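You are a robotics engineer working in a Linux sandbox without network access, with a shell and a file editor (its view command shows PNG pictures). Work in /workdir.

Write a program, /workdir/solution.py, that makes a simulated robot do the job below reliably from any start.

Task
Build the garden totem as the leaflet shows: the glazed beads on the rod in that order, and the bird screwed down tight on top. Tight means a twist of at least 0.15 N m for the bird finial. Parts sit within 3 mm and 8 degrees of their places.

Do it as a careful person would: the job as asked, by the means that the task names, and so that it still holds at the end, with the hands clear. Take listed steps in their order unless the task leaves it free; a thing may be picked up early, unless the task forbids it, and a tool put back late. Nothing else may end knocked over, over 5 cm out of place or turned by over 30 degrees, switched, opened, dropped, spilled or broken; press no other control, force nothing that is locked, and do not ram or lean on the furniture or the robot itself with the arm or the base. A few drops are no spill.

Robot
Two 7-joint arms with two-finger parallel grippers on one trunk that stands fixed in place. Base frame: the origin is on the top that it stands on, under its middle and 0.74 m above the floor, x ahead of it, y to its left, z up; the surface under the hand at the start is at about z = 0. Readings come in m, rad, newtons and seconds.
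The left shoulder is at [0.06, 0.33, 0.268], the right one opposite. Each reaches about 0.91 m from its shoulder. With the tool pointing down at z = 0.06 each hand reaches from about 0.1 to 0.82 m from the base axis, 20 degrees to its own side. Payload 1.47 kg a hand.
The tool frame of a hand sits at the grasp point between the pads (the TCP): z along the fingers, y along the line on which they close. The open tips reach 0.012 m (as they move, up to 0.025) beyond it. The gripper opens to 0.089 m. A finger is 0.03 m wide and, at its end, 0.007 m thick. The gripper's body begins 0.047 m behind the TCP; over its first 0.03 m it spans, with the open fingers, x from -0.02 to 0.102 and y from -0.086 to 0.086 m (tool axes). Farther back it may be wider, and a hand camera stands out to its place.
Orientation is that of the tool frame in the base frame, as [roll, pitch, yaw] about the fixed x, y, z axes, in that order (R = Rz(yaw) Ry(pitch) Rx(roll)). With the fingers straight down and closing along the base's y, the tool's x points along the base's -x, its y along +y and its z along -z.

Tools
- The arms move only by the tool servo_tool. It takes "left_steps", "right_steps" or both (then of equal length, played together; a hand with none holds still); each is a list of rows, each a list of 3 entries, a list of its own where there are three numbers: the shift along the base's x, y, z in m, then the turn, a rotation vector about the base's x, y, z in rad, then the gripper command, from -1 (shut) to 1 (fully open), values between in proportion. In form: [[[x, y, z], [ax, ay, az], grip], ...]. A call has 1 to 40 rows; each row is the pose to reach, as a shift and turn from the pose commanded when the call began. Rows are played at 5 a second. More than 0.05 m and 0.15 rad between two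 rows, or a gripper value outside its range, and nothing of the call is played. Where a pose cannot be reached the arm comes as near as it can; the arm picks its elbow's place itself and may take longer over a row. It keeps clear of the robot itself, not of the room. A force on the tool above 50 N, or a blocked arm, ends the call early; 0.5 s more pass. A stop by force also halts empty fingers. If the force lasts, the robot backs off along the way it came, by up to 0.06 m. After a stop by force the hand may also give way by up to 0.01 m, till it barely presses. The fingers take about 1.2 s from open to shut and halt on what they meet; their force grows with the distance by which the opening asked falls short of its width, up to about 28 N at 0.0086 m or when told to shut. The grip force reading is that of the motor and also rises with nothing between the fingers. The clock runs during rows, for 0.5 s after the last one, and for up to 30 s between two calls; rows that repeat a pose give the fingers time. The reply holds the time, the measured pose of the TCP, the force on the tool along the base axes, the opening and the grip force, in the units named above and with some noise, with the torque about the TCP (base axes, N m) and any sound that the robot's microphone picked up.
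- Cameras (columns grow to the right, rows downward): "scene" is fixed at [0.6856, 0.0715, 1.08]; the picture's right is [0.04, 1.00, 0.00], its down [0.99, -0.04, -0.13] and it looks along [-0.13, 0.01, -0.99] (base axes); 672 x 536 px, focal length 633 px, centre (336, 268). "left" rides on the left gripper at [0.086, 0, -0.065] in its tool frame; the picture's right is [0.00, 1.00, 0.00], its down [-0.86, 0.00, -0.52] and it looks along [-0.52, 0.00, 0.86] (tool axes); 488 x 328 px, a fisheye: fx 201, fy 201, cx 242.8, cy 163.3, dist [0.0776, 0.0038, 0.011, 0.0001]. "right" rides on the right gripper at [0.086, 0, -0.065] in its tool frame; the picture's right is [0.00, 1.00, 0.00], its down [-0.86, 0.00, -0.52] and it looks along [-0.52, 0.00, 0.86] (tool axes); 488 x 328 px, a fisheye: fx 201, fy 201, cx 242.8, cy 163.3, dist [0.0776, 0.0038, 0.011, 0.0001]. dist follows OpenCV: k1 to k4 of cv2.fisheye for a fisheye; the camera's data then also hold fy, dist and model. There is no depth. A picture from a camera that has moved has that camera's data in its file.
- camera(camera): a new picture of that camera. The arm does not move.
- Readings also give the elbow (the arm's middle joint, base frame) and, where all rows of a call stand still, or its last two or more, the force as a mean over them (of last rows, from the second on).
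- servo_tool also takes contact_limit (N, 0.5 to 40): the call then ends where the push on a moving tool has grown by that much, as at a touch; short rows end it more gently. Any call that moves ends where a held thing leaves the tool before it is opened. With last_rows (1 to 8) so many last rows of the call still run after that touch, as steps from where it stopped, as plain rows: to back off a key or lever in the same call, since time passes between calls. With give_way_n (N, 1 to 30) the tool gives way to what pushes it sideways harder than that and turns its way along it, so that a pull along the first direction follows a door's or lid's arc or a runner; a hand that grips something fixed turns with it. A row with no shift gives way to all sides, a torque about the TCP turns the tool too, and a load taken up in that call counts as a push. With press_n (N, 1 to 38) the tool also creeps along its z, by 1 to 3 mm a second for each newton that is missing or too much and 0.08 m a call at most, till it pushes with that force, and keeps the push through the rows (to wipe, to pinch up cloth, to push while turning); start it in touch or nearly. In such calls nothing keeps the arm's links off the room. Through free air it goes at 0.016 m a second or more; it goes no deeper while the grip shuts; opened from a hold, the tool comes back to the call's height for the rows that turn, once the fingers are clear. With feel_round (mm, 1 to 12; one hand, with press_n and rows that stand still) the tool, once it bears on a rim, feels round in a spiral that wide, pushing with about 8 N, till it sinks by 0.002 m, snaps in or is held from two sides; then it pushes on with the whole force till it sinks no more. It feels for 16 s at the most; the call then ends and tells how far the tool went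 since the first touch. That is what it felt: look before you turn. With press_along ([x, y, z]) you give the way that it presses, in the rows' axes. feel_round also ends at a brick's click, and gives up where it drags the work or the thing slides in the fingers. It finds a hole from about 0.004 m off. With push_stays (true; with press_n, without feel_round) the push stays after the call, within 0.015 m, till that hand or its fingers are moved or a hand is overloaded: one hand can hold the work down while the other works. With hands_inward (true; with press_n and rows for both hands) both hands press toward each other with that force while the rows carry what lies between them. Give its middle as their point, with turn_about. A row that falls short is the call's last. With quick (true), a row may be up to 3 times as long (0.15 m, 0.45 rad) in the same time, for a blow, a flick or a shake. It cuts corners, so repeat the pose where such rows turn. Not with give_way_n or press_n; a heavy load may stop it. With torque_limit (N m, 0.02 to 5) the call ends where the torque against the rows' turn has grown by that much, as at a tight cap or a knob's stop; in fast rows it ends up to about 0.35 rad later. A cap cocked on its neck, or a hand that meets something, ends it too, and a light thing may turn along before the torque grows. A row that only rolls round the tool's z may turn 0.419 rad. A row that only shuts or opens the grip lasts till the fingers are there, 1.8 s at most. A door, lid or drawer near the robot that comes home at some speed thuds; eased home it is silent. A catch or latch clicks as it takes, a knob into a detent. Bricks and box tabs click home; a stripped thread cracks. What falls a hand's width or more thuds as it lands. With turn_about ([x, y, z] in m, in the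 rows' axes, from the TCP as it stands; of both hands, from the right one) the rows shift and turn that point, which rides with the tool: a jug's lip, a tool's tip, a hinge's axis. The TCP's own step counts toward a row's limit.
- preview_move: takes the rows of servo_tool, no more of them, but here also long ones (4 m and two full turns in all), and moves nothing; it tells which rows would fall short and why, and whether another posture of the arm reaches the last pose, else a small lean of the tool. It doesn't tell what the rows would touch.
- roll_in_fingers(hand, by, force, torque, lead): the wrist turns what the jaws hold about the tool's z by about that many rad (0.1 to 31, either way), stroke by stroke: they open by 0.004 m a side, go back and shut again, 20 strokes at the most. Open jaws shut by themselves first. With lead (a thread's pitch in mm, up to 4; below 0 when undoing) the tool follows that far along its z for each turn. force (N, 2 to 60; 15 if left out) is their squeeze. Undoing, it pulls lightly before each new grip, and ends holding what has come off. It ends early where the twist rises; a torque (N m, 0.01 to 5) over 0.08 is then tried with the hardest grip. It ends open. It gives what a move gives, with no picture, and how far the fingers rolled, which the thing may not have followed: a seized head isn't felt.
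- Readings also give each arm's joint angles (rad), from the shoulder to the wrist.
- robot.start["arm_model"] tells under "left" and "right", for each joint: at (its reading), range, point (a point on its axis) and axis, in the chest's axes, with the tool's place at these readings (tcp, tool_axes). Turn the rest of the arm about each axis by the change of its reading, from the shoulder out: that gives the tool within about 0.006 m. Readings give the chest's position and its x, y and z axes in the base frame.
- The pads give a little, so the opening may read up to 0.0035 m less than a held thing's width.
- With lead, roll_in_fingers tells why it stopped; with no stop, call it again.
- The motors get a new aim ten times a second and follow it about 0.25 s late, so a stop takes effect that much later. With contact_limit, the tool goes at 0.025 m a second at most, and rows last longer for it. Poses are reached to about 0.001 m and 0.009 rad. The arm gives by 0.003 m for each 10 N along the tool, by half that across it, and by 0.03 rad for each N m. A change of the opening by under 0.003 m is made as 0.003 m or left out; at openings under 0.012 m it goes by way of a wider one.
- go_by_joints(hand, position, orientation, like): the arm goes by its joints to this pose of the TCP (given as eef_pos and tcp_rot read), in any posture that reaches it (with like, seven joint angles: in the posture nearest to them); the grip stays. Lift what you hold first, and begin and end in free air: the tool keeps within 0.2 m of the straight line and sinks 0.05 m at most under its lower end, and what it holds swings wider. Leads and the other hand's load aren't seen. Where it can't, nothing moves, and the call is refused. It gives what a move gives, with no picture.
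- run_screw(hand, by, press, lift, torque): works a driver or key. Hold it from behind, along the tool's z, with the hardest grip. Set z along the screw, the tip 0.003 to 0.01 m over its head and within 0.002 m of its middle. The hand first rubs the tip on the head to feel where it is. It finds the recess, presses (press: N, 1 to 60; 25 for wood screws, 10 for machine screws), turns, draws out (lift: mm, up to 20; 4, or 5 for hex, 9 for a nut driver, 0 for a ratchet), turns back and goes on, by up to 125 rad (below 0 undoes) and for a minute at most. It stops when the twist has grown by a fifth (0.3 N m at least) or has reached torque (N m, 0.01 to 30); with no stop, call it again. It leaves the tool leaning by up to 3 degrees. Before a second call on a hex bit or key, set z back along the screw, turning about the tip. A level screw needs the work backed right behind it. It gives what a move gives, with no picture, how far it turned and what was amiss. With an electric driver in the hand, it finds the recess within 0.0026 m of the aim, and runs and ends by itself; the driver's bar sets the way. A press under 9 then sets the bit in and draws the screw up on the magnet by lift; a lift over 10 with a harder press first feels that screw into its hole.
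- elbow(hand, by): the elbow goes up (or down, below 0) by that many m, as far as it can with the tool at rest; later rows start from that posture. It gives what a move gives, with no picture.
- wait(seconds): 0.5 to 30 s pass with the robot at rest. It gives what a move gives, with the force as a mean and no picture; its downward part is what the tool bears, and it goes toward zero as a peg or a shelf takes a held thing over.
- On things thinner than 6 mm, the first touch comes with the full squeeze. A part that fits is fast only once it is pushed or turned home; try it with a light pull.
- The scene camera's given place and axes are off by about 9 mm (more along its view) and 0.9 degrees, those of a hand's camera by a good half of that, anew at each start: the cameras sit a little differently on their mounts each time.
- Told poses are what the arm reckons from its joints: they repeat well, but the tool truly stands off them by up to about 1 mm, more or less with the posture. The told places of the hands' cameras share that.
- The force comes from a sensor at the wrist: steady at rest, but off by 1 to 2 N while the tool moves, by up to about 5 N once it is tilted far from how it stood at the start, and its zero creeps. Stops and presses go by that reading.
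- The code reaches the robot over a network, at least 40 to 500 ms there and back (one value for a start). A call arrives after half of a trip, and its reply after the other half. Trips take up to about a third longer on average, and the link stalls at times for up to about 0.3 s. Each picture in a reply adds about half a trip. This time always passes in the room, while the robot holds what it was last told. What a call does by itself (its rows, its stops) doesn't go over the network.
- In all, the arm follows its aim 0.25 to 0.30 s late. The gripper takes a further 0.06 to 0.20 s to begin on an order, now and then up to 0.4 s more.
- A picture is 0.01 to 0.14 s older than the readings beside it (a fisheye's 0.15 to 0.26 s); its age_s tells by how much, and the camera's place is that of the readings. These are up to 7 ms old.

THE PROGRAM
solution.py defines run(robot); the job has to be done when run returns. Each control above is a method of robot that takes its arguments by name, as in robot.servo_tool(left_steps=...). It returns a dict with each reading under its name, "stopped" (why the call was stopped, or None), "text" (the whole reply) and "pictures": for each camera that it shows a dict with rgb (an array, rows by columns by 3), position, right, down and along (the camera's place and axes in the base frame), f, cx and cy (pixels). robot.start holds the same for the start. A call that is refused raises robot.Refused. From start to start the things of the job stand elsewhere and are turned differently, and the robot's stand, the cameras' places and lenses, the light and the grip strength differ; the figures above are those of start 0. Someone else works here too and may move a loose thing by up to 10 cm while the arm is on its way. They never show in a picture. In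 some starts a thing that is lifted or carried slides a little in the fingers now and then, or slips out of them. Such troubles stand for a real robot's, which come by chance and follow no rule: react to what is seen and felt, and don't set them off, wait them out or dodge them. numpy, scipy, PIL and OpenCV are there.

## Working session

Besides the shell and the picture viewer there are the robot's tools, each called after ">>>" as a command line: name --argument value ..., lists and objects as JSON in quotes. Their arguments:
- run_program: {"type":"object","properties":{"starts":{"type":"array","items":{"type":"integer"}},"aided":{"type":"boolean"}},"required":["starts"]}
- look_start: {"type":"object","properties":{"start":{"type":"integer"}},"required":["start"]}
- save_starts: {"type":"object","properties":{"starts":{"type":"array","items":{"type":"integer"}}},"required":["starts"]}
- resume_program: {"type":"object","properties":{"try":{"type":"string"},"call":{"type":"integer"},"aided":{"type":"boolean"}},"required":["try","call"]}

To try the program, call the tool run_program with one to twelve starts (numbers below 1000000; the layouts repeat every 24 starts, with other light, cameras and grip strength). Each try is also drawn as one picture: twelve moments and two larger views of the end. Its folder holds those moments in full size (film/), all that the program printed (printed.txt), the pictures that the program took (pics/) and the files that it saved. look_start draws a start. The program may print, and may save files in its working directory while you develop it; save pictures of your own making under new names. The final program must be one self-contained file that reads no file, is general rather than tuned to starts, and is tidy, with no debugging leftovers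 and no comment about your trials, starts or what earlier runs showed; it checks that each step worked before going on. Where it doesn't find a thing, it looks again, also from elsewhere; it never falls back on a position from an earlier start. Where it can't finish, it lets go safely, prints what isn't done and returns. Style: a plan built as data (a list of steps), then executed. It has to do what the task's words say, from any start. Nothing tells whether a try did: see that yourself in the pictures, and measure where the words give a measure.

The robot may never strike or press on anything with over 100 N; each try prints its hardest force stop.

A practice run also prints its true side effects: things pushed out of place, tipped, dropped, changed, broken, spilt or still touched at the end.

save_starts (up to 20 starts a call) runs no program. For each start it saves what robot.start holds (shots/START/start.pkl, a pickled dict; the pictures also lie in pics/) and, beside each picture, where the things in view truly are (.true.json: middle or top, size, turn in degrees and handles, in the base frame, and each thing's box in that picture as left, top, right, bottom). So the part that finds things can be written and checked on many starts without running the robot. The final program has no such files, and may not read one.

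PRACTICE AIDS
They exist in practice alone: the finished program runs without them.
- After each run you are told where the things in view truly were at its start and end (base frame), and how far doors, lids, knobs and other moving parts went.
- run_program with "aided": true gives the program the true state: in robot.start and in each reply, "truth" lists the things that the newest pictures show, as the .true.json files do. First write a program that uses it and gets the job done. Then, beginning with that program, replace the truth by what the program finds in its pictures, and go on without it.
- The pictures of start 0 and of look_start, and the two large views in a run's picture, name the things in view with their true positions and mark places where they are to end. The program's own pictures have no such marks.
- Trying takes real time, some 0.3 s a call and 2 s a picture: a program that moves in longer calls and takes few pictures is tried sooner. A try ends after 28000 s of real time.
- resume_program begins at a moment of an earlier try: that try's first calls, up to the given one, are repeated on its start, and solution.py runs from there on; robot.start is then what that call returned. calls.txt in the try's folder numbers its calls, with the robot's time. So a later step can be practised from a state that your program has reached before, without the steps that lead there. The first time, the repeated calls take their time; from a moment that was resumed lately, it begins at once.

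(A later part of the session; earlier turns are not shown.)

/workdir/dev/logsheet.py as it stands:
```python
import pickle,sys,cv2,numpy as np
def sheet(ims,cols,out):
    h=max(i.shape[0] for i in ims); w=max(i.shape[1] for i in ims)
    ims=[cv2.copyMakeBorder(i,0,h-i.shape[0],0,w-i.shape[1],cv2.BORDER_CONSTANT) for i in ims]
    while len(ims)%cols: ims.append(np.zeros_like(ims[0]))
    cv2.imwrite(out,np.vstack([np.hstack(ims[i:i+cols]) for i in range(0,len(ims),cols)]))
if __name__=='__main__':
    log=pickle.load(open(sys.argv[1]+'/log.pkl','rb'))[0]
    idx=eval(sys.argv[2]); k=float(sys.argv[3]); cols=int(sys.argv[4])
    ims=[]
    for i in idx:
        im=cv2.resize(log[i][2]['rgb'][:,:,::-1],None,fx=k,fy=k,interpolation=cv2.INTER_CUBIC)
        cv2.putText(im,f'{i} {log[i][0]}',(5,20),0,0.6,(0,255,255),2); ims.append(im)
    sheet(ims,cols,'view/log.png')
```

```bash
cd /workdir && cat dev/ed.py dev/mk.sh dev/devtools.py dev/tail_job.py; ls runs | tail -20; grep -c "leant on" runs/024*/log.txt; grep -n "leant on\|out of reach" runs/024*/log.txt runs/019*/log.txt | cut -c1-260
```

```text
def sub(path, old, new, count=1):
    s=open(path).read(); assert s.count(old)>=1,(path,old[:60]); open(path,'w').write(s.replace(old,new,count) if count else s.replace(old,new))
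def between(path,a,b,new):
    s=open(path).read(); i=s.index(a); j=s.index(b,i) if b else len(s); open(path,'w').write(s[:i]+new+s[j:])
GEO,TH,V,SV,P,RM,CH,A,S,G,J=['/workdir/src/%s.py'%n for n in '10_geometry 20_things 30_vision 35_survey 37_parts 40_room 50_chain 60_arm 70_scout 75_grasps 80_job'.split()]
#!/bin/bash
# mk.sh tail...: build solution.py from src plus dev tails
cd /workdir; cat src/*.py "$@" > solution.py; python3 -m py_compile solution.py


import pickle, time
TRUE_NAMES={'ribbed drum bead':'drum','disc bead':'disc','ball bead':'ball','fluted bead':'fluted','cone bead':'cone','barrel bead':'barrel','lozenge bead':'lozenge','bird finial':'bird','totem foot':'foot','totem ware board':'board','garden totem leaflet':'leaflet'}
_LOG=open('log.txt','w'); _print=print
def vprint(*a): _print(*a,file=_LOG,flush=True)
def print(*a): _print(*a); vprint(*a)
np.set_printoptions(precision=4,suppress=True,linewidth=170)
class Spy:
    "wraps the robot, logs everything"
    def __init__(s,robot,verbose=True):
        s.r=robot; s.start=robot.start; s.Refused=robot.Refused; s.log=[]; s.truth={}; s.last=dict(robot.start); s.tag=''; s.n=0; s.verbose=verbose; s.calls=[]
        s.note(robot.start)
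    def note(s,rep):
        s.fresh=bool(rep.get('truth'))
        for t in rep.get('truth') or []: s.truth[TRUE_NAMES.get(t['name'],t['name'])]=t
        s.last.update({k:v for k,v in rep.items() if k not in('pictures','truth','arm_model')})
        for c,p in rep.get('pictures',{}).items():
            s.log.append((s.tag,c,p,{k:v for k,v in s.last.items() if k not in('pictures','truth','arm_model')},dict(s.truth)))
            if s.verbose: vprint(f'   [{s.n}] pic {len(s.log)-1} {c} {s.tag}')
    def __getattr__(s,name):
        f=getattr(s.r,name)
        def g(**k):
            s.n+=1
            try: rep=f(**k)
            except s.r.Refused as e:
                vprint(f'## [{s.n}] {name} REFUSED {e}',k.get('like') and np.round(k['like'],2)); s.n-=1; raise
            s.note(rep)
            h=k.get('hand') or ('left' if 'left_steps' in k else 'right' if 'right_steps' in k else None)
            s.calls.append((s.n,name,k,{a:b for a,b in rep.items() if a not in('pictures','truth')}))
            if h and s.verbose and h+'_eef_pos' in rep:
                extra=[l for l in rep['text'].split('\n') if not l.startswith(('t:','left_','right_','chest','left joints','right joints'))]
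                vprint(f"   [{s.n}] {name[:5]} {h[0]} t={rep['t']} p={rep[h+'_eef_pos']} F={rep[h+'_contact_force']} T={rep[h+'_ft_torque']} gap={rep[h+'_finger_gap']} g={rep[h+'_grip_force']}",
                      np.round(rep[h+'_joint angles'],2) if name=='go_by_joints' else '', ('dq=%.2f'%np.abs(np.array(rep[h+'_joint angles'])-k['like']).max()) if 'like' in k else '', ' | '.join(extra))
            return rep
        return g
    def save(s):
        for e in s.log: e[2]['rgb']=np.asarray(e[2]['rgb'])
        pickle.dump((s.log,s.truth,s.calls,{k:v for k,v in s.start.items() if k!='pictures'}),open('log.pkl','wb'))
def true_room(T,room=None):
    room=room or Room()
    Z=lambda d:turn([0,0,np.radians(d)])
    room.board=Pose(T['board']['centre'][:2]+[0],Z(T['board']['yaw']))
    room.foot=Pose(T['foot']['centre'][:2]+[0])
    room.leaflet=Pose(T['leaflet']['centre'][:2]+[0],Z(T['leaflet']['yaw']+180))
    for n in SHAPES:
        if n in T: room.loose[n]=Pose(T[n]['centre'])
    return room
def dev_arms(spy,room):
    rd=dict(spy.start); A={h:Arm(spy,h,room,rd) for h in('left','right')}
    A['left'].other=A['right']; A['right'].other=A['left']; return A
_run=run
def wrap(cls,name,after,tag=None):
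    f=getattr(cls,name)
    def g(s,*a,**k):
        spy=s.robot
        if tag: old=spy.tag; spy.tag=tag(*a); vprint('>>',spy.tag,'t=%.0f'%spy.last['t'],'call',spy.n)
        pre=after(s,spy,a,None,True) if after else None
        try: r=f(s,*a,**k)
        finally:
            if tag: spy.tag=old
        if after: after(s,spy,a,r,False)
        return r
    setattr(cls,name,g)
def mm(v): return (np.asarray(v)*1e3).round(1)
def terr(spy,n,p): return mm(p-spy.truth[n]['centre']) if n in spy.truth else None
_fits=[]
_Fit=Fit
class Fit(_Fit):
    def __init__(s,*a,**k): _Fit.__init__(s,*a,**k); _fits.append(s); del _fits[:-3]
def a_foot(s,spy,a,r,pre):
    if not pre: vprint('## foot',r,a[0].camera.name,'q %.2f'%_fits[-1].quality,'err',terr(spy,'foot',_fits[-1].pose.p+.12*UP),'kept',terr(spy,'foot',s.room.foot.p+.12*UP))
wrap(Scout,'sight_foot',a_foot)
def a_loc(s,spy,a,r,pre):
    if not pre: vprint('## locate',a[0],r.p,'err',terr(spy,a[0],r.p),'tilt %.0f'%np.degrees(r.tilt),spy.truth.get(a[0],{}).get('tilt'))
wrap(Scout,'locate',a_loc,lambda n:'locate '+n)
def a_rod(s,spy,a,r,pre):
    if not pre: vprint('## on_rod',a[0],len(a[1]),r and ('q %.2f'%r.quality,mm(r.pose.p-s.room.seat(a[0])),'true',terr(spy,a[0],s.room.seat(a[0]))))
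wrap(Scout,'on_rod',a_rod)
def a_close(s,spy,a,r,pre):
    arm,n,g=a
    if pre: vprint('## grasp',n,arm.name,np.round(g.family,2) if not isinstance(g.family,tuple) or not isinstance(g.family[0],str) else g.family,'cost %.1f'%g.cost,'prefit q %.2f'%max(f.quality for f in _fits[-(3 if spy.tag.startswith('hand') else 1):]),terr(spy,n,g.part.p))
    else: vprint('## gap',n,mm(arm.gap-g.width),'miss',mm(arm.pose.p-g.tool.p))
wrap(Job,'close_on',a_close)
def a_survey(s,spy,a,r,pre):
    if not pre: vprint('## survey foot',[terr(spy,'foot',x.camera.foot.p+.12*UP) for x in s.arms])
wrap(Job,'survey',a_survey,lambda:'cal')
def a_set(s,spy,a,r,pre):
    if pre: s._n=spy.n
    else: vprint('## entered',a[0].load,'calls',spy.n-s._n,'off',mm((a[0].pose@a[0].held).p-s.room.foot.p)[:2])
wrap(Job,'set_on_rod',a_set)
for n in('take','put_down','hand_over','set_on_rod','lower','tighten','grip_on_rod','run_down'):
    wrap(Job,n,None,lambda *a,n=n:n+' '+str(getattr(a[0],'load',None) or (a[1] if len(a)>1 else '')))
wrap(Job,'confirm',None,lambda n,*a:'confirm '+n)
_call=Arm.call
def call(s,tool,**k):
    r=_call(s,tool,**k); spy=s.robot
    if s.load and s.load in spy.truth and spy.fresh:
        P=s.pose@s.held; e=mm((spy.truth[s.load]['centre']-P.p)@s.pose.R); t=(spy.truth[s.load].get('tilt') or 0)-np.degrees(P.tilt)
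        if np.linalg.norm(np.r_[e,t/2]-getattr(s,'_e',0))>2.2: vprint('## slid',s.load,spy.tag,'call',spy.n,e,'tilt %.0f'%t); s._e=np.r_[e,t/2]
    if not s.load: s._e=0
    return r
Arm.call=call
_roll=Arm.roll
def roll(s,a,*k,**kk):
    r=_roll(s,a,*k,**kk); T=s.robot.truth
    if a>0: vprint('## roll %.2f'%a,[(T[n]['centre'],T[n]['yaw'],T[n]['tilt']) for n in('foot','bird')],s.robot.fresh,s.pose.p,s.wrench.ravel().round(2).tolist())
    return r
Arm.roll=roll
def run(robot):
    spy=Spy(robot)
    try: _run(spy)
    finally:
        print('t',spy.last['t'],'calls',spy.n,'pics',len(spy.log),'cpu %.0f'%time.process_time()); spy.save()
015_start5
016_start3
017_start3
018_start3
019_start1
019_start103
019_start104
019_start119
019_start3
019_start96
020_start3
021_start3
022_start3
023_start3
024_start103
024_start37
024_start40
024_start62
024_start82
024_start96
runs/024_start103/log.txt:0
runs/024_start37/log.txt:0
runs/024_start40/log.txt:1
runs/024_start62/log.txt:0
runs/024_start82/log.txt:1
runs/024_start96/log.txt:1
runs/024_start37/log.txt:617:   [462] servo l t=1043.8 p=[0.4606, 0.1863, 0.3216] F=[0.8, 0.0, 0.1] T=[0.0, 0.13, -0.02] gap=0.0889 g=0.0   left hand out of reach, approached as far as the arm can: row 17 (row 17: joint 7 at its end (1 is at the shoulder); sho
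runs/024_start40/log.txt:544:   [414] servo l t=874.1 p=[0.4362, -0.0069, 0.3169] F=[-0.6, -0.2, -0.6] T=[0.06, -0.07, 0.01] gap=0.0884 g=0.1   left hand out of reach, approached as far as the arm can: row 17 (row 17: joint 7 at its end (1 is at the shoulder);
runs/024_start82/log.txt:515:   [392] servo r t=766.2 p=[0.4352, 0.09, 0.3112] F=[0.5, 0.6, 0.2] T=[-0.09, 0.08, 0.0] gap=0.0886 g=0.1   right hand out of reach, approached as far as the arm can: row 14 (row 14: joint 7 at its end (1 is at the shoulder); short
runs/024_start96/log.txt:532:   [397] servo r t=734.5 p=[0.4348, 0.0396, 0.3294] F=[-0.8, -1.0, 0.2] T=[0.14, -0.12, 0.0] gap=0.0889 g=0.0   right hand out of reach, approached as far as the arm can: row 19 (row 19: joint 7 at its end (1 is at the shoulder); s
runs/019_start1/log.txt:573:   [463] servo r t=969.4 p=[0.4337, -0.0139, 0.302] F=[-0.3, 0.2, -0.1] T=[-0.03, -0.02, 0.02] gap=0.0888 g=0.1   right hand out of reach, approached as far as the arm can: row 13 (row 13: joint 1, 7 at its end (1 is at the shoulder
runs/019_start104/log.txt:477:   [378] servo l t=733.3 p=[0.4401, -0.1855, 0.3118] F=[-1.4, -0.9, -0.3] T=[0.14, -0.17, 0.03] gap=0.0889 g=0.1   left hand out of reach, approached as far as the arm can: row 16 (row 16: joint 7 at its end (1 is at the shoulder)
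```

```bash
cd /workdir && for s in 96 62; do echo == $s; awk '/>> set_on_rod bird/{f=1} f' runs/024_start$s/log.txt | cut -c1-200 | awk 'NR<=22' ; echo ...; grep -n "## roll" runs/024_start$s/log.txt | tail -9 | cut -c1-250; tail -22 runs/024_start$s/log.txt | cut -c1-200 | head -14; done
```

```text
== 96
>> set_on_rod bird t=564 call 309
   [310] go_by r t=566.2 p=[0.3939, 0.0507, 0.3085] F=[-0.3, -0.4, -0.8] T=[0.04, -0.05, 0.01] gap=0.0277 g=24.8 [ 0.83  0.09  0.02  1.7  -0.    1.34 -2.03] dq=0.02 
## slid bird set_on_rod bird call 310 [-0.1  0.3  1.2] tilt 4
   [311] servo r t=567.2 p=[0.3939, 0.0507, 0.3083] F=[-0.3, -0.7, -0.7] T=[0.09, -0.04, 0.0] gap=0.0277 g=25.2   
   [312] pic 56 right set_on_rod bird
## foot True right q 0.58 err [ 0.3 -0.1  0. ] kept [-0.4 -0.   0. ]
   [313] servo r t=570.3 p=[0.4372, 0.0477, 0.2832] F=[-0.4, -0.7, -0.1] T=[0.1, -0.06, 0.0] gap=0.0277 g=25.3   
   [314] servo r t=573.9 p=[0.4374, 0.0476, 0.2731] F=[-0.4, -0.5, 0.6] T=[0.06, -0.03, 0.01] gap=0.0277 g=25.2   stopped in row 15 (right hand): the force on the tool changed by as much as was asked;
   [315] servo r t=575.2 p=[0.4335, 0.0406, 0.2757] F=[-0.5, -0.2, -0.6] T=[0.01, -0.07, 0.0] gap=0.0277 g=25.1   
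   [316] servo r t=576.4 p=[0.4353, 0.0396, 0.2767] F=[-0.4, -0.4, -0.8] T=[0.04, -0.06, 0.0] gap=0.0277 g=24.8   
   [317] servo r t=578.8 p=[0.4356, 0.0392, 0.2713] F=[-0.8, -1.3, -0.3] T=[0.03, -0.03, 0.0] gap=0.0277 g=24.8   stopped in row 9 (right hand): the force on the tool changed by as much as was asked; 
## slid bird set_on_rod bird call 317 [ 0.4 -0.4 -0.9] tilt 4
   [318] servo r t=580.5 p=[0.4348, 0.0388, 0.2687] F=[-0.3, -0.9, -0.2] T=[0.06, -0.04, 0.01] gap=0.0277 g=25.5   stopped in row 6 (right hand): the force on the tool changed by as much as was asked;
## entered bird calls 9 off [ 0.2 -1.1]
   [319] servo r t=582.0 p=[0.4348, 0.0388, 0.2687] F=[-0.5, -0.6, 0.5] T=[0.04, -0.05, 0.01] gap=0.0277 g=24.8   stopped in row 5 (right hand): the force on the tool changed by as much as was asked; 
>> tighten  t=582 call 319
   [320] servo r t=584.1 p=[0.4347, 0.0388, 0.2683] F=[-0.5, -0.8, 0.3] T=[0.1, -0.07, 0.0] gap=0.0885 g=0.0   
>> run_down  t=584 call 320
   [321] servo r t=585.3 p=[0.4347, 0.0388, 0.2683] F=[-0.6, -0.6, -0.3] T=[0.08, -0.08, 0.0] gap=0.0885 g=0.0   
   [322] servo r t=586.5 p=[0.4347, 0.0388, 0.2683] F=[-0.4, -0.4, 0.0] T=[0.05, -0.04, 0.0] gap=0.0885 g=0.0   
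   [323] servo r t=587.6 p=[0.4346, 0.0386, 0.2661] F=[-0.5, -0.6, 0.0] T=[0.08, -0.06, 0.0] gap=0.0885 g=0.1   
   [324] servo r t=589.8 p=[0.435, 0.0397, 0.2665] F=[1.5, 2.1, -0.2] T=[0.11, -0.05, 0.0] gap=0.0277 g=24.6   
...
514:## roll 0.05 [([0.435, 0.04, 0.12], 90.0, 0), ([0.435, 0.04, 0.242], -32.0, 0)] True [0.4351 0.0405 0.2583] [-5.2, -6.1, 15.1, 0.06, 0.1, 0.18]
516:## roll 0.05 [([0.435, 0.04, 0.12], 90.0, 0), ([0.435, 0.04, 0.242], -35.0, 0)] True [0.435  0.0404 0.2583] [-3.5, -4.0, 14.7, 0.05, 0.07, 0.17]
518:## roll 0.05 [([0.436, 0.04, 0.12], 90.0, 0), ([0.435, 0.04, 0.242], -37.0, 0)] True [0.435  0.0405 0.2583] [-3.8, -3.8, 14.5, 0.06, 0.12, 0.22]
520:## roll 0.05 [([0.436, 0.04, 0.12], 90.0, 0), ([0.435, 0.04, 0.242], -40.0, 0)] True [0.4351 0.0405 0.2582] [-4.4, -3.6, 14.8, -0.01, 0.02, 0.21]
522:## roll 0.05 [([0.436, 0.04, 0.12], 90.0, 0), ([0.435, 0.041, 0.242], -43.0, 0)] True [0.4352 0.0403 0.2582] [-3.8, -4.7, 16.0, 0.01, 0.09, 0.22]
524:## roll 0.05 [([0.436, 0.04, 0.12], 90.0, 0), ([0.435, 0.041, 0.242], -45.0, 0)] True [0.4352 0.0404 0.2581] [-3.3, -3.8, 14.6, 0.0, 0.11, 0.25]
526:## roll 0.05 [([0.436, 0.04, 0.12], 90.0, 0), ([0.435, 0.041, 0.242], -48.0, 0)] True [0.4352 0.0404 0.2581] [-3.5, -4.2, 14.6, 0.02, 0.04, 0.3]
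528:## roll 0.05 [([0.436, 0.04, 0.12], 90.0, 0), ([0.436, 0.041, 0.242], -51.0, 0)] True [0.4353 0.0404 0.2581] [-3.5, -3.8, 14.7, 0.0, 0.13, 0.29]
530:## roll 0.05 [([0.436, 0.041, 0.12], 90.0, 0), ([0.435, 0.041, 0.242], -52.0, 0)] True [0.4351 0.0404 0.2579] [-2.2, -3.3, 14.4, 0.0, 0.06, 0.35]
   [394] servo r t=726.5 p=[0.4353, 0.0404, 0.2581] F=[-3.5, -3.8, 14.7] T=[0.0, 0.13, 0.29] gap=0.0277 g=24.9   
## roll 0.05 [([0.436, 0.04, 0.12], 90.0, 0), ([0.436, 0.041, 0.242], -51.0, 0)] True [0.4353 0.0404 0.2581] [-3.5, -3.8, 14.7, 0.0, 0.13, 0.29]
   [395] servo r t=727.7 p=[0.4351, 0.0404, 0.2579] F=[-2.2, -3.3, 14.4] T=[0.0, 0.06, 0.35] gap=0.0277 g=25.2   
## roll 0.05 [([0.436, 0.041, 0.12], 90.0, 0), ([0.435, 0.041, 0.242], -52.0, 0)] True [0.4351 0.0404 0.2579] [-2.2, -3.3, 14.4, 0.0, 0.06, 0.35]
   [396] servo r t=729.8 p=[0.4345, 0.0397, 0.2471] F=[-0.1, -1.0, -0.2] T=[0.14, -0.01, 0.0] gap=0.0889 g=0.1   
   [397] servo r t=734.5 p=[0.4348, 0.0396, 0.3294] F=[-0.8, -1.0, 0.2] T=[0.14, -0.12, 0.0] gap=0.0889 g=0.0   right hand out of reach, approached as far as the arm can: row 19 (row 19: joint 7 at it
>> confirm bird t=734 call 397
   [398] go_by r t=736.6 p=[0.342, -0.6128, 0.3799] F=[0.2, -0.9, -0.1] T=[0.13, 0.03, 0.0] gap=0.0889 g=0.2 [ 1.08  0.53 -2.21  1.85  0.42  1.63  1.95] dq=0.07 
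   [399] go_by l t=739.3 p=[0.435, 0.1296, 0.332] F=[0.3, -0.5, 0.9] T=[0.14, 0.07, 0.01] gap=0.0429 g=0.0 [ 2.22  0.58 -2.27  2.13  0.98  1.56  1.31] dq=0.08 
   [400] servo l t=741.0 p=[0.4346, 0.1287, 0.3324] F=[0.4, -0.4, 0.5] T=[0.1, 0.05, 0.01] gap=0.0429 g=0.0   
   [401] pic 57 left confirm bird
## foot True left q 0.56 err [0.2 0.  0. ] kept [-0.2 -0.4  0. ]
   [402] go_by l t=743.5 p=[0.3445, 0.0651, 0.4164] F=[0.4, 0.8, -0.2] T=[-0.12, 0.06, 0.05] gap=0.0429 g=0.1 [ 1.7   0.38 -1.2   1.24  0.12  2.2   0.03] dq=0.06 
   [403] go_by l t=745.8 p=[0.3534, 0.0065, 0.3323] F=[0.2, -0.1, 0.3] T=[0.02, 0.09, 0.03] gap=0.0429 g=0.1 [ 2.14 -0.37 -0.86  2.04 -0.83  1.49 -1.29] dq=0.10 
== 62
>> set_on_rod bird t=644 call 335
   [336] go_by l t=645.5 p=[0.5689, -0.1241, 0.3306] F=[-0.7, 0.6, -1.1] T=[-0.16, -0.03, 0.08] gap=0.0277 g=22.5 [ 0.77  0.34 -0.23  1.57  0.93  0.87  0.01] dq=0.03 
## [337] go_by_joints REFUSED it found no way there; nothing moved [ 1.    0.66  0.    0.88 -0.    1.6  -1.62]
   [337] go_by l t=647.5 p=[0.458, -0.2041, 0.3122] F=[-0.7, 0.1, -0.8] T=[-0.04, -0.05, 0.05] gap=0.0277 g=23.0 [ 0.85  0.5  -0.06  1.23  0.44  1.23 -0.79] dq=0.05 
   [338] go_by l t=649.3 p=[0.404, -0.2071, 0.3063] F=[-0.9, 0.6, -1.1] T=[-0.1, -0.13, -0.01] gap=0.0277 g=22.9 [ 0.98  0.66  0.03  0.88 -0.02  1.6  -1.61] dq=0.03 
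   [339] servo l t=650.4 p=[0.404, -0.2071, 0.3067] F=[-0.7, 0.4, -0.6] T=[-0.07, -0.1, -0.01] gap=0.0277 g=22.9   
   [340] pic 58 left set_on_rod bird
## foot True left q 0.68 err [ 1.9 -0.3  0. ] kept [ 1.4 -0.3  0. ]
   [341] servo l t=653.6 p=[0.4384, -0.178, 0.2823] F=[-0.9, 0.5, -0.4] T=[-0.09, -0.13, -0.01] gap=0.0277 g=22.5   
   [342] servo l t=658.0 p=[0.438, -0.1784, 0.2692] F=[-0.4, 0.8, 0.1] T=[-0.13, -0.06, 0.0] gap=0.0277 g=22.8   stopped in row 19 (left hand): the force on the tool changed by as much as was asked; t
   [343] servo l t=659.5 p=[0.4408, -0.1854, 0.2721] F=[-0.5, 0.8, -0.8] T=[-0.13, -0.07, -0.01] gap=0.0277 g=23.0   
   [344] servo l t=661.8 p=[0.441, -0.1848, 0.268] F=[-1.4, 0.6, -0.1] T=[-0.1, -0.07, -0.01] gap=0.0277 g=22.8   stopped in row 9 (left hand): the force on the tool changed by as much as was asked; t
   [345] servo l t=663.6 p=[0.4404, -0.1848, 0.2666] F=[-1.2, 0.5, -1.1] T=[-0.07, -0.08, -0.01] gap=0.0277 g=23.0   stopped in row 6 (left hand): the force on the tool changed by as much as was asked
   [346] servo l t=665.6 p=[0.4399, -0.1855, 0.264] F=[-1.8, -0.9, -0.2] T=[-0.07, -0.02, -0.02] gap=0.0277 g=22.6   stopped in row 7 (left hand): the force on the tool changed by as much as was asked
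## entered bird calls 11 off [-1.4 -0.1]
   [347] servo l t=667.5 p=[0.4399, -0.1855, 0.264] F=[-0.8, -0.4, 2.5] T=[-0.05, -0.03, -0.03] gap=0.0277 g=23.0   
>> tighten  t=668 call 347
   [348] servo l t=669.5 p=[0.4401, -0.1861, 0.2621] F=[-0.8, 0.6, 0.3] T=[-0.1, -0.13, -0.02] gap=0.0888 g=0.1   
>> run_down  t=670 call 348
   [349] servo l t=670.7 p=[0.4401, -0.1861, 0.262] F=[-0.8, 0.5, 0.4] T=[-0.1, -0.12, -0.01] gap=0.0888 g=0.1   
   [350] servo l t=673.4 p=[0.4399, -0.1865, 0.2622] F=[-0.5, 0.8, -0.1] T=[-0.15, -0.07, -0.01] gap=0.0888 g=0.0   
   [351] servo l t=674.6 p=[0.4398, -0.1853, 0.2623] F=[-0.5, 0.3, -0.1] T=[-0.07, -0.07, -0.01] gap=0.0888 g=0.1   
...
536:## roll 0.05 [([0.44, -0.186, 0.12], 0.0, 0), ([0.44, -0.186, 0.242], 10.0, 0)] True [ 0.4408 -0.1856  0.2575] [-5.3, 7.5, 15.6, -0.02, 0.0, 0.13]
538:## roll 0.05 [([0.44, -0.186, 0.12], 0.0, 0), ([0.44, -0.186, 0.242], 7.0, 0)] True [ 0.4408 -0.1857  0.2574] [-5.1, 6.1, 15.3, 0.0, 0.02, 0.16]
540:## roll 0.05 [([0.44, -0.186, 0.12], 0.0, 0), ([0.44, -0.186, 0.242], 4.0, 0)] True [ 0.4409 -0.1857  0.2573] [-5.8, 6.6, 15.1, 0.01, -0.07, 0.16]
542:## roll 0.05 [([0.441, -0.186, 0.12], 0.0, 0), ([0.44, -0.186, 0.242], 2.0, 0)] True [ 0.4408 -0.1856  0.2572] [-5.9, 8.2, 15.5, -0.12, -0.01, 0.21]
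544:## roll 0.05 [([0.441, -0.186, 0.12], 0.0, 0), ([0.44, -0.186, 0.242], 1.0, 0)] True [ 0.441  -0.1856  0.2569] [-5.4, 6.1, 15.3, -0.03, -0.01, 0.14]
546:## roll 0.05 [([0.441, -0.186, 0.12], 0.0, 0), ([0.44, -0.186, 0.242], 0.0, 0)] True [ 0.4411 -0.1857  0.2567] [-1.7, 2.9, 14.3, -0.05, -0.11, 0.16]
548:## roll 0.05 [([0.441, -0.186, 0.12], 0.0, 0), ([0.44, -0.186, 0.242], 0.0, 0)] True [ 0.4413 -0.1857  0.2562] [-2.8, 5.7, 14.7, -0.1, -0.04, 0.18]
550:## roll 0.05 [([0.441, -0.186, 0.12], 0.0, 0), ([0.44, -0.186, 0.242], -1.0, 0)] True [ 0.4412 -0.1856  0.2555] [-3.6, 5.9, 14.2, -0.14, -0.09, 0.23]
552:## roll 0.05 [([0.441, -0.186, 0.12], 0.0, 0), ([0.44, -0.186, 0.242], -3.0, 0)] True [ 0.4413 -0.1856  0.2553] [-2.8, 3.6, 13.4, -0.17, -0.08, 0.29]
   [421] servo l t=823.6 p=[0.4413, -0.1857, 0.2562] F=[-2.8, 5.7, 14.7] T=[-0.1, -0.04, 0.18] gap=0.0277 g=23.0   
## roll 0.05 [([0.441, -0.186, 0.12], 0.0, 0), ([0.44, -0.186, 0.242], 0.0, 0)] True [ 0.4413 -0.1857  0.2562] [-2.8, 5.7, 14.7, -0.1, -0.04, 0.18]
   [422] servo l t=824.9 p=[0.4412, -0.1856, 0.2555] F=[-3.6, 5.9, 14.2] T=[-0.14, -0.09, 0.23] gap=0.0277 g=22.7   
## roll 0.05 [([0.441, -0.186, 0.12], 0.0, 0), ([0.44, -0.186, 0.242], -1.0, 0)] True [ 0.4412 -0.1856  0.2555] [-3.6, 5.9, 14.2, -0.14, -0.09, 0.23]
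   [423] servo l t=826.1 p=[0.4413, -0.1856, 0.2553] F=[-2.8, 3.6, 13.4] T=[-0.17, -0.08, 0.29] gap=0.0277 g=22.6   
## roll 0.05 [([0.441, -0.186, 0.12], 0.0, 0), ([0.44, -0.186, 0.242], -3.0, 0)] True [ 0.4413 -0.1856  0.2553] [-2.8, 3.6, 13.4, -0.17, -0.08, 0.29]
   [424] servo l t=828.3 p=[0.4405, -0.1854, 0.2427] F=[-0.7, 0.9, 0.1] T=[-0.16, -0.09, 0.0] gap=0.0885 g=0.1   
   [425] servo l t=833.6 p=[0.4393, -0.1857, 0.3392] F=[-0.2, 1.0, -0.1] T=[-0.18, -0.02, 0.0] gap=0.0885 g=0.0   
>> confirm bird t=834 call 425
   [426] go_by l t=836.4 p=[0.3492, 0.2522, 0.3801] F=[-0.5, 1.0, 0.3] T=[-0.18, -0.07, -0.01] gap=0.0885 g=0.2 [-0.59 -0.73  0.52  2.11  0.34  1.68 -1.35] dq=0.00 
   [427] go_by r t=838.8 p=[0.4755, -0.268, 0.3321] F=[-1.6, 0.6, -0.4] T=[-0.05, -0.26, -0.13] gap=0.0428 g=0.0 [-0.2  -0.03  0.07  1.82  0.48  1.64  1.02] dq=0.02 
   [428] servo r t=840.6 p=[0.4754, -0.267, 0.332] F=[-1.6, 0.6, -0.3] T=[-0.07, -0.27, -0.13] gap=0.0428 g=0.1   
   [429] pic 59 right confirm bird
## foot True right q 0.55 err [0.4 0.1 0. ] kept [-0.2 -0.   0. ]
```

```bash
cd /workdir && python3 dev/logsheet.py runs/024_start40 "[50,51]" 2 2; grep -n -B12 -A6 "was stopped" runs/024_start96/log.txt | cut -c1-230 | head -50
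```

```text
107-   [89] pic 19 right locate disc
108-   [90] go_by r t=157.6 p=[0.4909, -0.2483, 0.1158] F=[-0.5, -0.5, -0.4] T=[0.06, -0.07, 0.0] gap=0.0889 g=0.0 [ 1.57 -0.33 -1.42  2.54 -0.86  0.48 -2.3 ] dq=0.01 
109-   [91] servo r t=158.6 p=[0.4914, -0.2486, 0.1162] F=[-0.2, -0.6, 0.0] T=[0.08, -0.02, 0.01] gap=0.0889 g=0.1   
110-   [92] pic 20 right locate disc
111-## locate disc [ 0.5321 -0.252   0.0206] err [0.1 1.  0.6] tilt 0 0
112->> take disc t=159 call 92
113-   [93] go_by r t=163.9 p=[0.5346, -0.2529, 0.1147] F=[-0.5, -0.4, -0.7] T=[0.09, -0.04, -0.02] gap=0.0889 g=0.0 [ 2.45 -0.94 -2.14  1.49 -0.27  1.61  0.87] dq=0.02 
114-   [94] servo r t=165.5 p=[0.5346, -0.253, 0.1148] F=[-0.5, -0.4, -0.5] T=[0.09, -0.06, -0.03] gap=0.0722 g=0.0   
115-   [95] servo r t=166.5 p=[0.5346, -0.253, 0.1148] F=[-0.4, -0.7, -0.6] T=[0.12, -0.04, -0.04] gap=0.0722 g=0.0   
116-   [96] pic 21 right take disc
117-## grasp disc right [10.   0.7] cost 3.1 prefit q 0.90 [0.1 1.  0.6]
118-   [97] servo r t=170.2 p=[0.535, -0.2536, 0.0511] F=[-0.1, -1.4, 1.3] T=[0.11, -0.07, -0.03] gap=0.0722 g=0.1   stopped in row 3 (right hand): the force on the tool changed by as much as was asked; the commanded pose now lies
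119:Trouble in the step 'put the disc bead on the rod': the right hand was stopped in row 3 (right hand): the force on the tool changed by as much as was asked; the commanded pose now lies on the row's line, as far along as the to
120-   [98] servo r t=171.4 p=[0.5352, -0.2538, 0.0513] F=[-0.1, -1.7, 1.3] T=[0.15, -0.06, -0.06] gap=0.0722 g=0.0   
121-   [99] servo r t=174.9 p=[0.534, -0.2525, 0.1146] F=[-0.3, -0.8, -0.5] T=[0.13, -0.04, -0.05] gap=0.0722 g=0.1   
122->> locate disc t=175 call 99
123-   [100] go_by r t=176.1 p=[0.5697, -0.2682, 0.1097] F=[-0.2, -0.6, -0.1] T=[0.1, -0.04, 0.0] gap=0.0722 g=0.0 [ 2.39 -0.8  -2.08  1.68 -0.51  1.34  0.83] dq=0.03 
124-   [101] servo r t=177.1 p=[0.5695, -0.2681, 0.1097] F=[-0.3, -0.6, -0.3] T=[0.1, -0.05, 0.0] gap=0.0722 g=0.0   
125-   [102] pic 22 right locate disc
```

View /workdir/view/log.png

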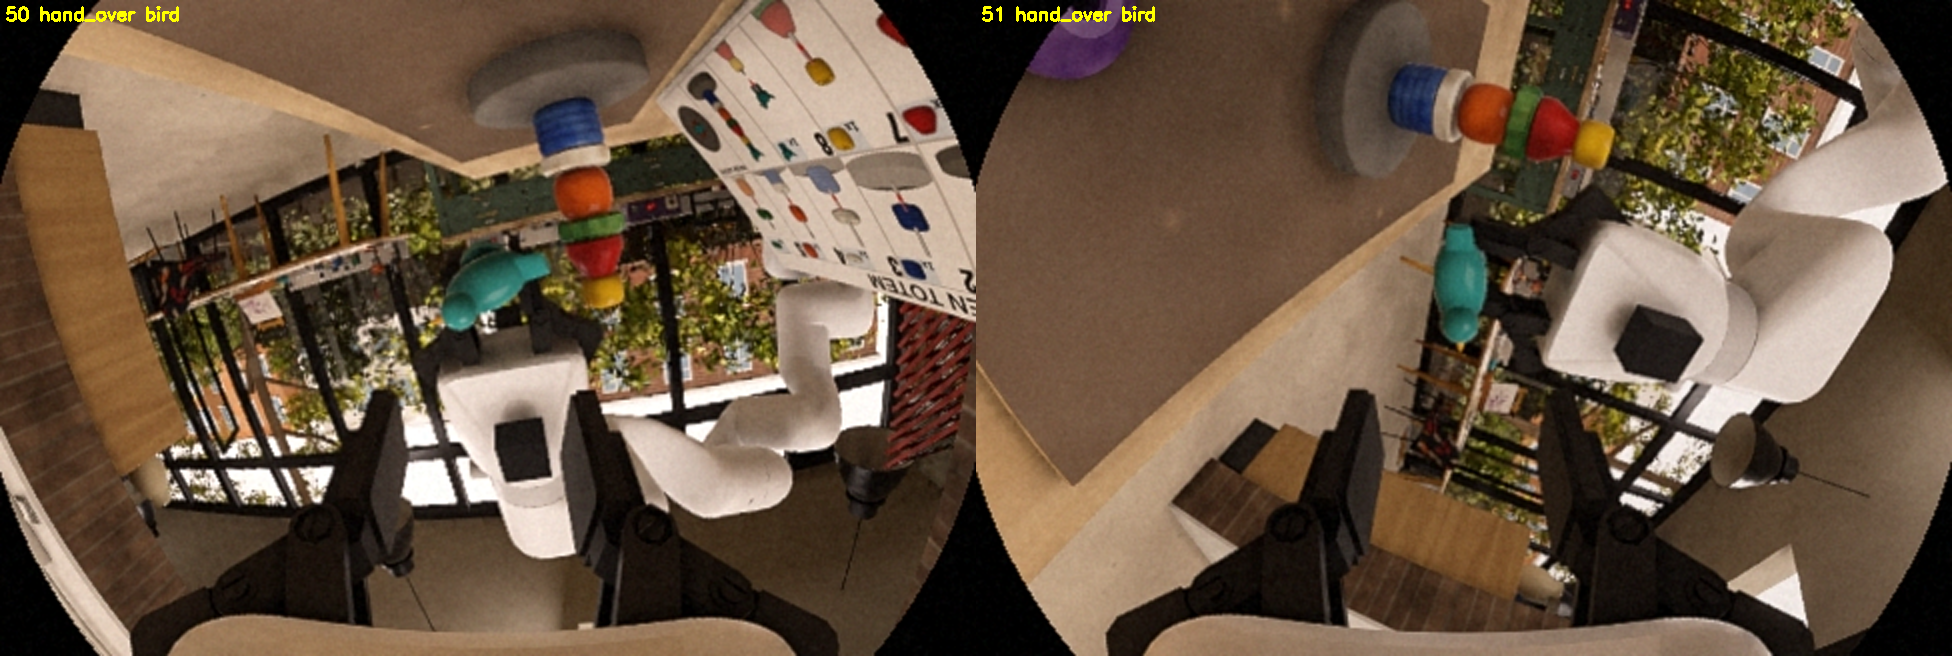

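```bash
cd /workdir && cat dev/t2.py; cat dev/lib.py | head -60; cat src/30_vision.py
```

```text
import sys; exec(open('dev/lib.py').read()); exec(open('dev/fake.py').read())
log,T,calls,S=pickle.load(open(f'/workdir/runs/{sys.argv[1]}/log.pkl','rb'))
room=true_room(log[5][4]); r,A=fake_arms(S,room); room.leaflet_doubt=0
print(log[5][4]['leaflet'])
prev={}
for n,name,k,rep in calls:
    if name=='camera': continue
    h=k.get('hand') or ('left' if 'left_steps' in k else 'right'); a=A[h=='right']; q=np.array(rep[h+'_joint angles'])
    qs=np.linspace(prev.get(h,q),q,15); prev[h]=q
    p,R,b=a.balls(qs); g=room.leaflet_gap(b)-LINK_BALLS[:,4]
    pts=p[:,None]+np.vstack([HAND_POINTS,finger_points(rep[h+'_finger_gap'])])@R.transpose(0,2,1); gh=room.leaflet_gap(pts)
    if min(g.min(),gh.min())<float(sys.argv[2]): print(n,name,h,'links %.0f (ball %d)'%(g.min()*1e3,g.min(0).argmin()),'hand %.0f (pt %d)'%(gh.min()*1e3,gh.min(0).argmin()))
import glob,pickle,json,os,sys,time
sys.path.insert(0,'/workdir/dev')
exec(''.join(open(f).read() for f in sorted(glob.glob('/workdir/src/*.py'))))
from logsheet import sheet
np.set_printoptions(precision=2,suppress=True,linewidth=170)
TRUE_NAMES={'ribbed drum bead':'drum','disc bead':'disc','ball bead':'ball','fluted bead':'fluted','cone bead':'cone','barrel bead':'barrel','lozenge bead':'lozenge','bird finial':'bird','totem foot':'foot','totem ware board':'board','garden totem leaflet':'leaflet'}
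def draw(view,shape,pose,edges=None,size=300,r=None):
    rays,_,_=outline(view,shape,pose,1.5); px=view.pixels_of_rays(rays); c=(px.min(0)+px.max(0))/2
    r=r or max(np.ptp(px,axis=0).max()*0.65,20); k=size/(2*r)
    M=np.array([[k,0,size/2-k*c[0]],[0,k,size/2-k*c[1]]])
    im=cv2.warpAffine(view.rgb[:,:,::-1],M,(size,size),flags=cv2.INTER_CUBIC)
    for p in (px-c)*k+size/2: cv2.circle(im,tuple(np.round(p).astype(int).tolist()),0,(255,255,255),1)
    return im
def cam(mount=None):
    c=Camera(None,''); c.mount=mount or c.mount; return c
def shot(s):
    S=pickle.load(open(f'/workdir/shots/{s}/start.pkl','rb')); T={}
    for c in('left','right','scene'):
        for t in json.load(open(f'/workdir/shots/{s}/pics/000_{c}.true.json'))['things']: T[TRUE_NAMES[t['name']]]=t
    return S,T


# ---------------------------------------------------------------- pictures

class Camera:
    """One of the robot's cameras, with its offset from the told place as far as that is known."""

    def __init__(self, robot, name):
        self.robot, self.name, self.mount = robot, name, Pose([0, 0, 0])
        self.foot = None        # where the foot stands by this camera's pictures

    def view(self):
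        return View(self.robot.camera(camera=self.name)["pictures"][self.name], self)


class View:
    """One picture, with masks for the kinds of surface in it."""

    def __init__(self, picture, camera):
        self.rgb = np.ascontiguousarray(picture["rgb"])
        axes = np.column_stack([picture["right"], picture["down"], picture["along"]])
        self.told = Pose(picture["position"], Rotation.from_matrix(axes).as_matrix())
        self.camera = camera
        self.focal = np.array([picture["f"], picture.get("fy", picture["f"])])
        self.centre = np.array([picture["cx"], picture["cy"]])
        self.fisheye = picture.get("model") == "fisheye"
        self.angles = np.linspace(0, 1.5, 1500)
        self.radii = (self.angles * np.polyval(np.r_[picture["dist"][::-1], 1], self.angles ** 2)
                      if self.fisheye else np.tan(self.angles))
        smooth = cv2.GaussianBlur(self.rgb, (0, 0), 0.7)
        self.hsv = cv2.cvtColor(smooth, cv2.COLOR_RGB2HSV)
        logs = np.log(smooth.astype(np.float32) + 1)
        light, warmth = logs[..., 1], logs[..., 0] - logs[..., 2]
        plain = np.abs(light - (logs[..., 0] + logs[..., 2]) / 2) < 0.11
        brown = plain & (warmth > 0.33) & (warmth < 0.85) & (self.hsv[..., 2] > 60)
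        warmth -= np.percentile(warmth[brown], 75) - 0.04 if brown.sum() > 500 else 0.5
        bench = plain & (np.abs(warmth) < 0.14) & (self.hsv[..., 2] > 40)
        light = light - (np.percentile(light[bench], 92) if bench.sum() > 500 else 5.2)
        grey = plain & (warmth < -0.14) & (warmth > -0.7) & (self.hsv[..., 2] > 48)
        self.masks = {"bench": bench, "wood": bench & (light > -0.42), "board": bench & (light <= -0.42),
                      "grey": grey, "white": grey & (light > -0.38), "stone": grey & (light < -0.2)}

    @property
    def pose(self):
        return self.told @ self.camera.mount

    def rays(self, pixels):
        """Directions of pixels in the camera's own axes."""
        flat = (pixels - self.centre) / self.focal
        angle = np.interp(np.linalg.norm(flat, axis=-1, keepdims=True), self.radii, self.angles)
        return np.concatenate([unit(flat) * np.sin(angle), np.cos(angle)], -1)

    def pixels_of_rays(self, rays):
        angle = np.arctan2(np.linalg.norm(rays[..., :2], axis=-1, keepdims=True), rays[..., 2:])
        return self.centre + self.focal * unit(rays[..., :2]) * np.interp(angle, self.angles, self.radii)

    def pixels(self, points):
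        return self.pixels_of_rays(self.pose.inward(points))

    def on_level(self, pixels, z):
        """Where the pixels' rays meet the height z."""
        pose = self.pose
        rays = self.rays(pixels) @ pose.R.T
        return pose.p + rays * (z - pose.p[2]) / np.minimum(rays[..., 2:], -1e-3)

    def shows(self, pixels, border=4):
        """Which pixels lie in the picture, off the lens's dark rim and the gripper's body."""
        height, width = self.rgb.shape[:2]
        inside = ((pixels > border) & (pixels < [width - 1 - border, height - 1 - border])).all(-1)
        if self.fisheye:
            inside &= (np.linalg.norm(pixels - self.centre, axis=-1) < 0.46 * width) & (pixels[..., 1] < 0.89 * height)
        return inside

    def sample(self, image, pixels, order=1):
        return map_coordinates(image, [pixels[..., 1], pixels[..., 0]], order=order, mode="nearest", output=float)

    def mask(self, glaze):
        """Pixels of a named kind of surface, or of a hue band with a least saturation."""
        if glaze not in self.masks:
            hue, saturation, value = np.moveaxis(self.hsv, -1, 0)
            low, high, least = glaze
            self.masks[glaze] = ((hue.astype(int) - low) % 180 <= (high - low) % 180) & (saturation > least) & (value > 30)
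        return self.masks[glaze].view(np.uint8)

    def finds(self, glaze, points):
        """Which points lie on pixels of a glaze."""
        pixels = self.pixels(points)
        shown = self.shows(pixels)
        at = np.rint(pixels * shown[..., None]).astype(int)
        return shown & (self.mask(glaze)[at[..., 1], at[..., 0]] > 0)


# ---------------------------------------------------------------- fitting a shape's outline

def outline(view, shape, pose, spacing=2.5):
    """The shape's outline in a view: rays and outward normals in camera axes, and the solid that each touches."""
    local = view.pose.inverse() @ pose
    frame = swing(UP, unit(local.p))
    hulls = []
    for solid in shape.solids:
        points = local.outward(solid.points) @ frame
        flat = (points[:, :2] / np.maximum(points[:, 2:], 1e-3)).astype(np.float32)
        corners = cv2.convexHull(flat)[:, 0].astype(float)
        sides = np.roll(corners, -1, 0) - corners
        hulls.append((corners, sides, unit(sides[:, ::-1] * [1, -1])))
    rays, normals, owners = [], [], []
    for k, (corners, sides, outward) in enumerate(hulls):
        way = np.r_[0, np.cumsum(np.linalg.norm(sides, axis=1))]
        count = int(np.clip(way[-1] * view.focal[0] / spacing, 16, 120))
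        at = (np.arange(count) + 0.5) * way[-1] / count
        side = np.searchsorted(way, at) - 1
        flat = corners[side] + unit(sides[side]) * (at - way[side])[:, None]
        free = np.ones(count, bool)
        for j, (other, _, facing) in enumerate(hulls):
            if j != k:
                free &= ((flat[:, None] - other) * facing).sum(-1).max(1) > 1.5 / view.focal[0]
        flat, facing = flat[free], outward[side][free]
        rays.append(unit(np.c_[flat, np.ones(len(flat))]) @ frame.T)
        normals.append(unit(np.c_[facing, -(facing * flat).sum(1)]) @ frame.T)
        owners.append(np.full(len(flat), k))
    return np.vstack(rays), np.vstack(normals), np.concatenate(owners)


class Edges:
    """The edge found in a view along a shape's expected outline, as planes through the camera."""

    def __init__(self, view, shape, pose, search):
        rays, normals, owners = outline(view, shape, pose)
        pixels = view.pixels_of_rays(rays)
        across = unit(view.pixels_of_rays(rays + 1e-3 * normals) - pixels)
        offsets = np.arange(-search - 2.5, search + 2.6, 0.5)
        glazed = view.sample(view.mask(shape.glaze), pixels[:, None] + across[:, None] * offsets[:, None])
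        windows = np.lib.stride_tricks.sliding_window_view(glazed, 11, axis=1)
        step = windows[..., :5].mean(-1) - windows[..., 6:].mean(-1)
        best = np.argmax(step - 0.15 * (offsets[5:-5] / search) ** 2, axis=1)
        found = pixels + across * offsets[5:-5][best, None]
        fine = np.arange(-3, 3.01, 0.25)
        for _ in range(2):
            line = found[:, None] + across[:, None] * fine[:, None]
            colours = np.stack([view.sample(view.rgb[..., k], line) for k in range(3)], -1)
            outside = colours[:, -3:].mean(1)
            contrast = colours[:, :3].mean(1) - outside
            share = ((colours - outside[:, None]) * contrast[:, None]).sum(-1) / ((contrast ** 2).sum(1) + 1)[:, None]
            found = found + across * np.clip(np.clip(share, 0, 1).sum(1) * 0.25 - 3.125, -1.2, 1.2)[:, None]
        visible = view.shows(pixels) & view.shows(found) & (outside.max(1) > 36)
        good = visible & (step[np.arange(len(best)), best] > 0.55) & (np.linalg.norm(contrast, axis=1) > 12)
        measured = view.rays(found[good])
        self.view, self.expected, self.visible = view, len(rays), int(visible.sum())
        self.normals = unit(normals[good] - measured * (normals[good] * measured).sum(1, keepdims=True))
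        self.owners = owners[good]

    def misses(self, shape, pose, mount):
        """By how many pixels each found edge lies outside the shape."""
        camera = pose.inverse() @ self.view.told @ mount
        normals = self.normals @ camera.R.T
        reach = np.zeros(len(normals))
        for k, solid in enumerate(shape.solids):
            reach[self.owners == k] = solid.reach(normals[self.owners == k])
        return (normals @ camera.p - reach) * self.view.focal[0] / np.linalg.norm(camera.p)


def nudged(pose, change):
    """A pose shifted along and turned about its own axes."""
    return pose @ Pose(change[:3], turn(change[3:]))


def least_change(misses, spreads, rounds=3, scale=0.5):
    """Robust least squares for a small change whose terms are expected to be about as large as `spreads`."""
    free = np.flatnonzero(spreads)
    change, basis = np.zeros(len(spreads)), np.diag(spreads)[free]
    for _ in range(rounds):
        now = misses(change)
        slopes = np.array([(misses(change + 1e-3 * b) - now) * 1e3 for b in basis])
        weighted = slopes / (1 + (now / scale) ** 2)
        step = np.linalg.solve(weighted @ slopes.T + np.eye(len(free)), weighted @ now + change[free] / spreads[free])
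        change = change - step @ basis
    return change


class Fit:
    """A shape's pose, fitted to its outline in some views. `spreads` tells how free each term of the pose is."""

    def __init__(self, shape, pose, views, spreads, searches=(8, 4, 2.5)):
        self.shape, self.pose = shape, pose
        for search in searches:
            self.edges = [Edges(view, shape, self.pose, search) for view in views]
            self.pose = nudged(self.pose, least_change(lambda c: self.misses(nudged(self.pose, c)),
                                                       np.array(spreads), scale=search / 5))
        agreed = np.array([(1 / (1 + (e.misses(shape, self.pose, e.view.camera.mount) / 0.8) ** 2)).sum()
                           for e in self.edges])
        expected = np.array([max(e.visible, 0.6 * e.expected, 1) for e in self.edges])
        self.quality, self.worst = agreed.sum() / expected.sum(), (agreed / expected).min()

    def misses(self, pose):
        return np.concatenate([e.misses(self.shape, pose, e.view.camera.mount) for e in self.edges])
```

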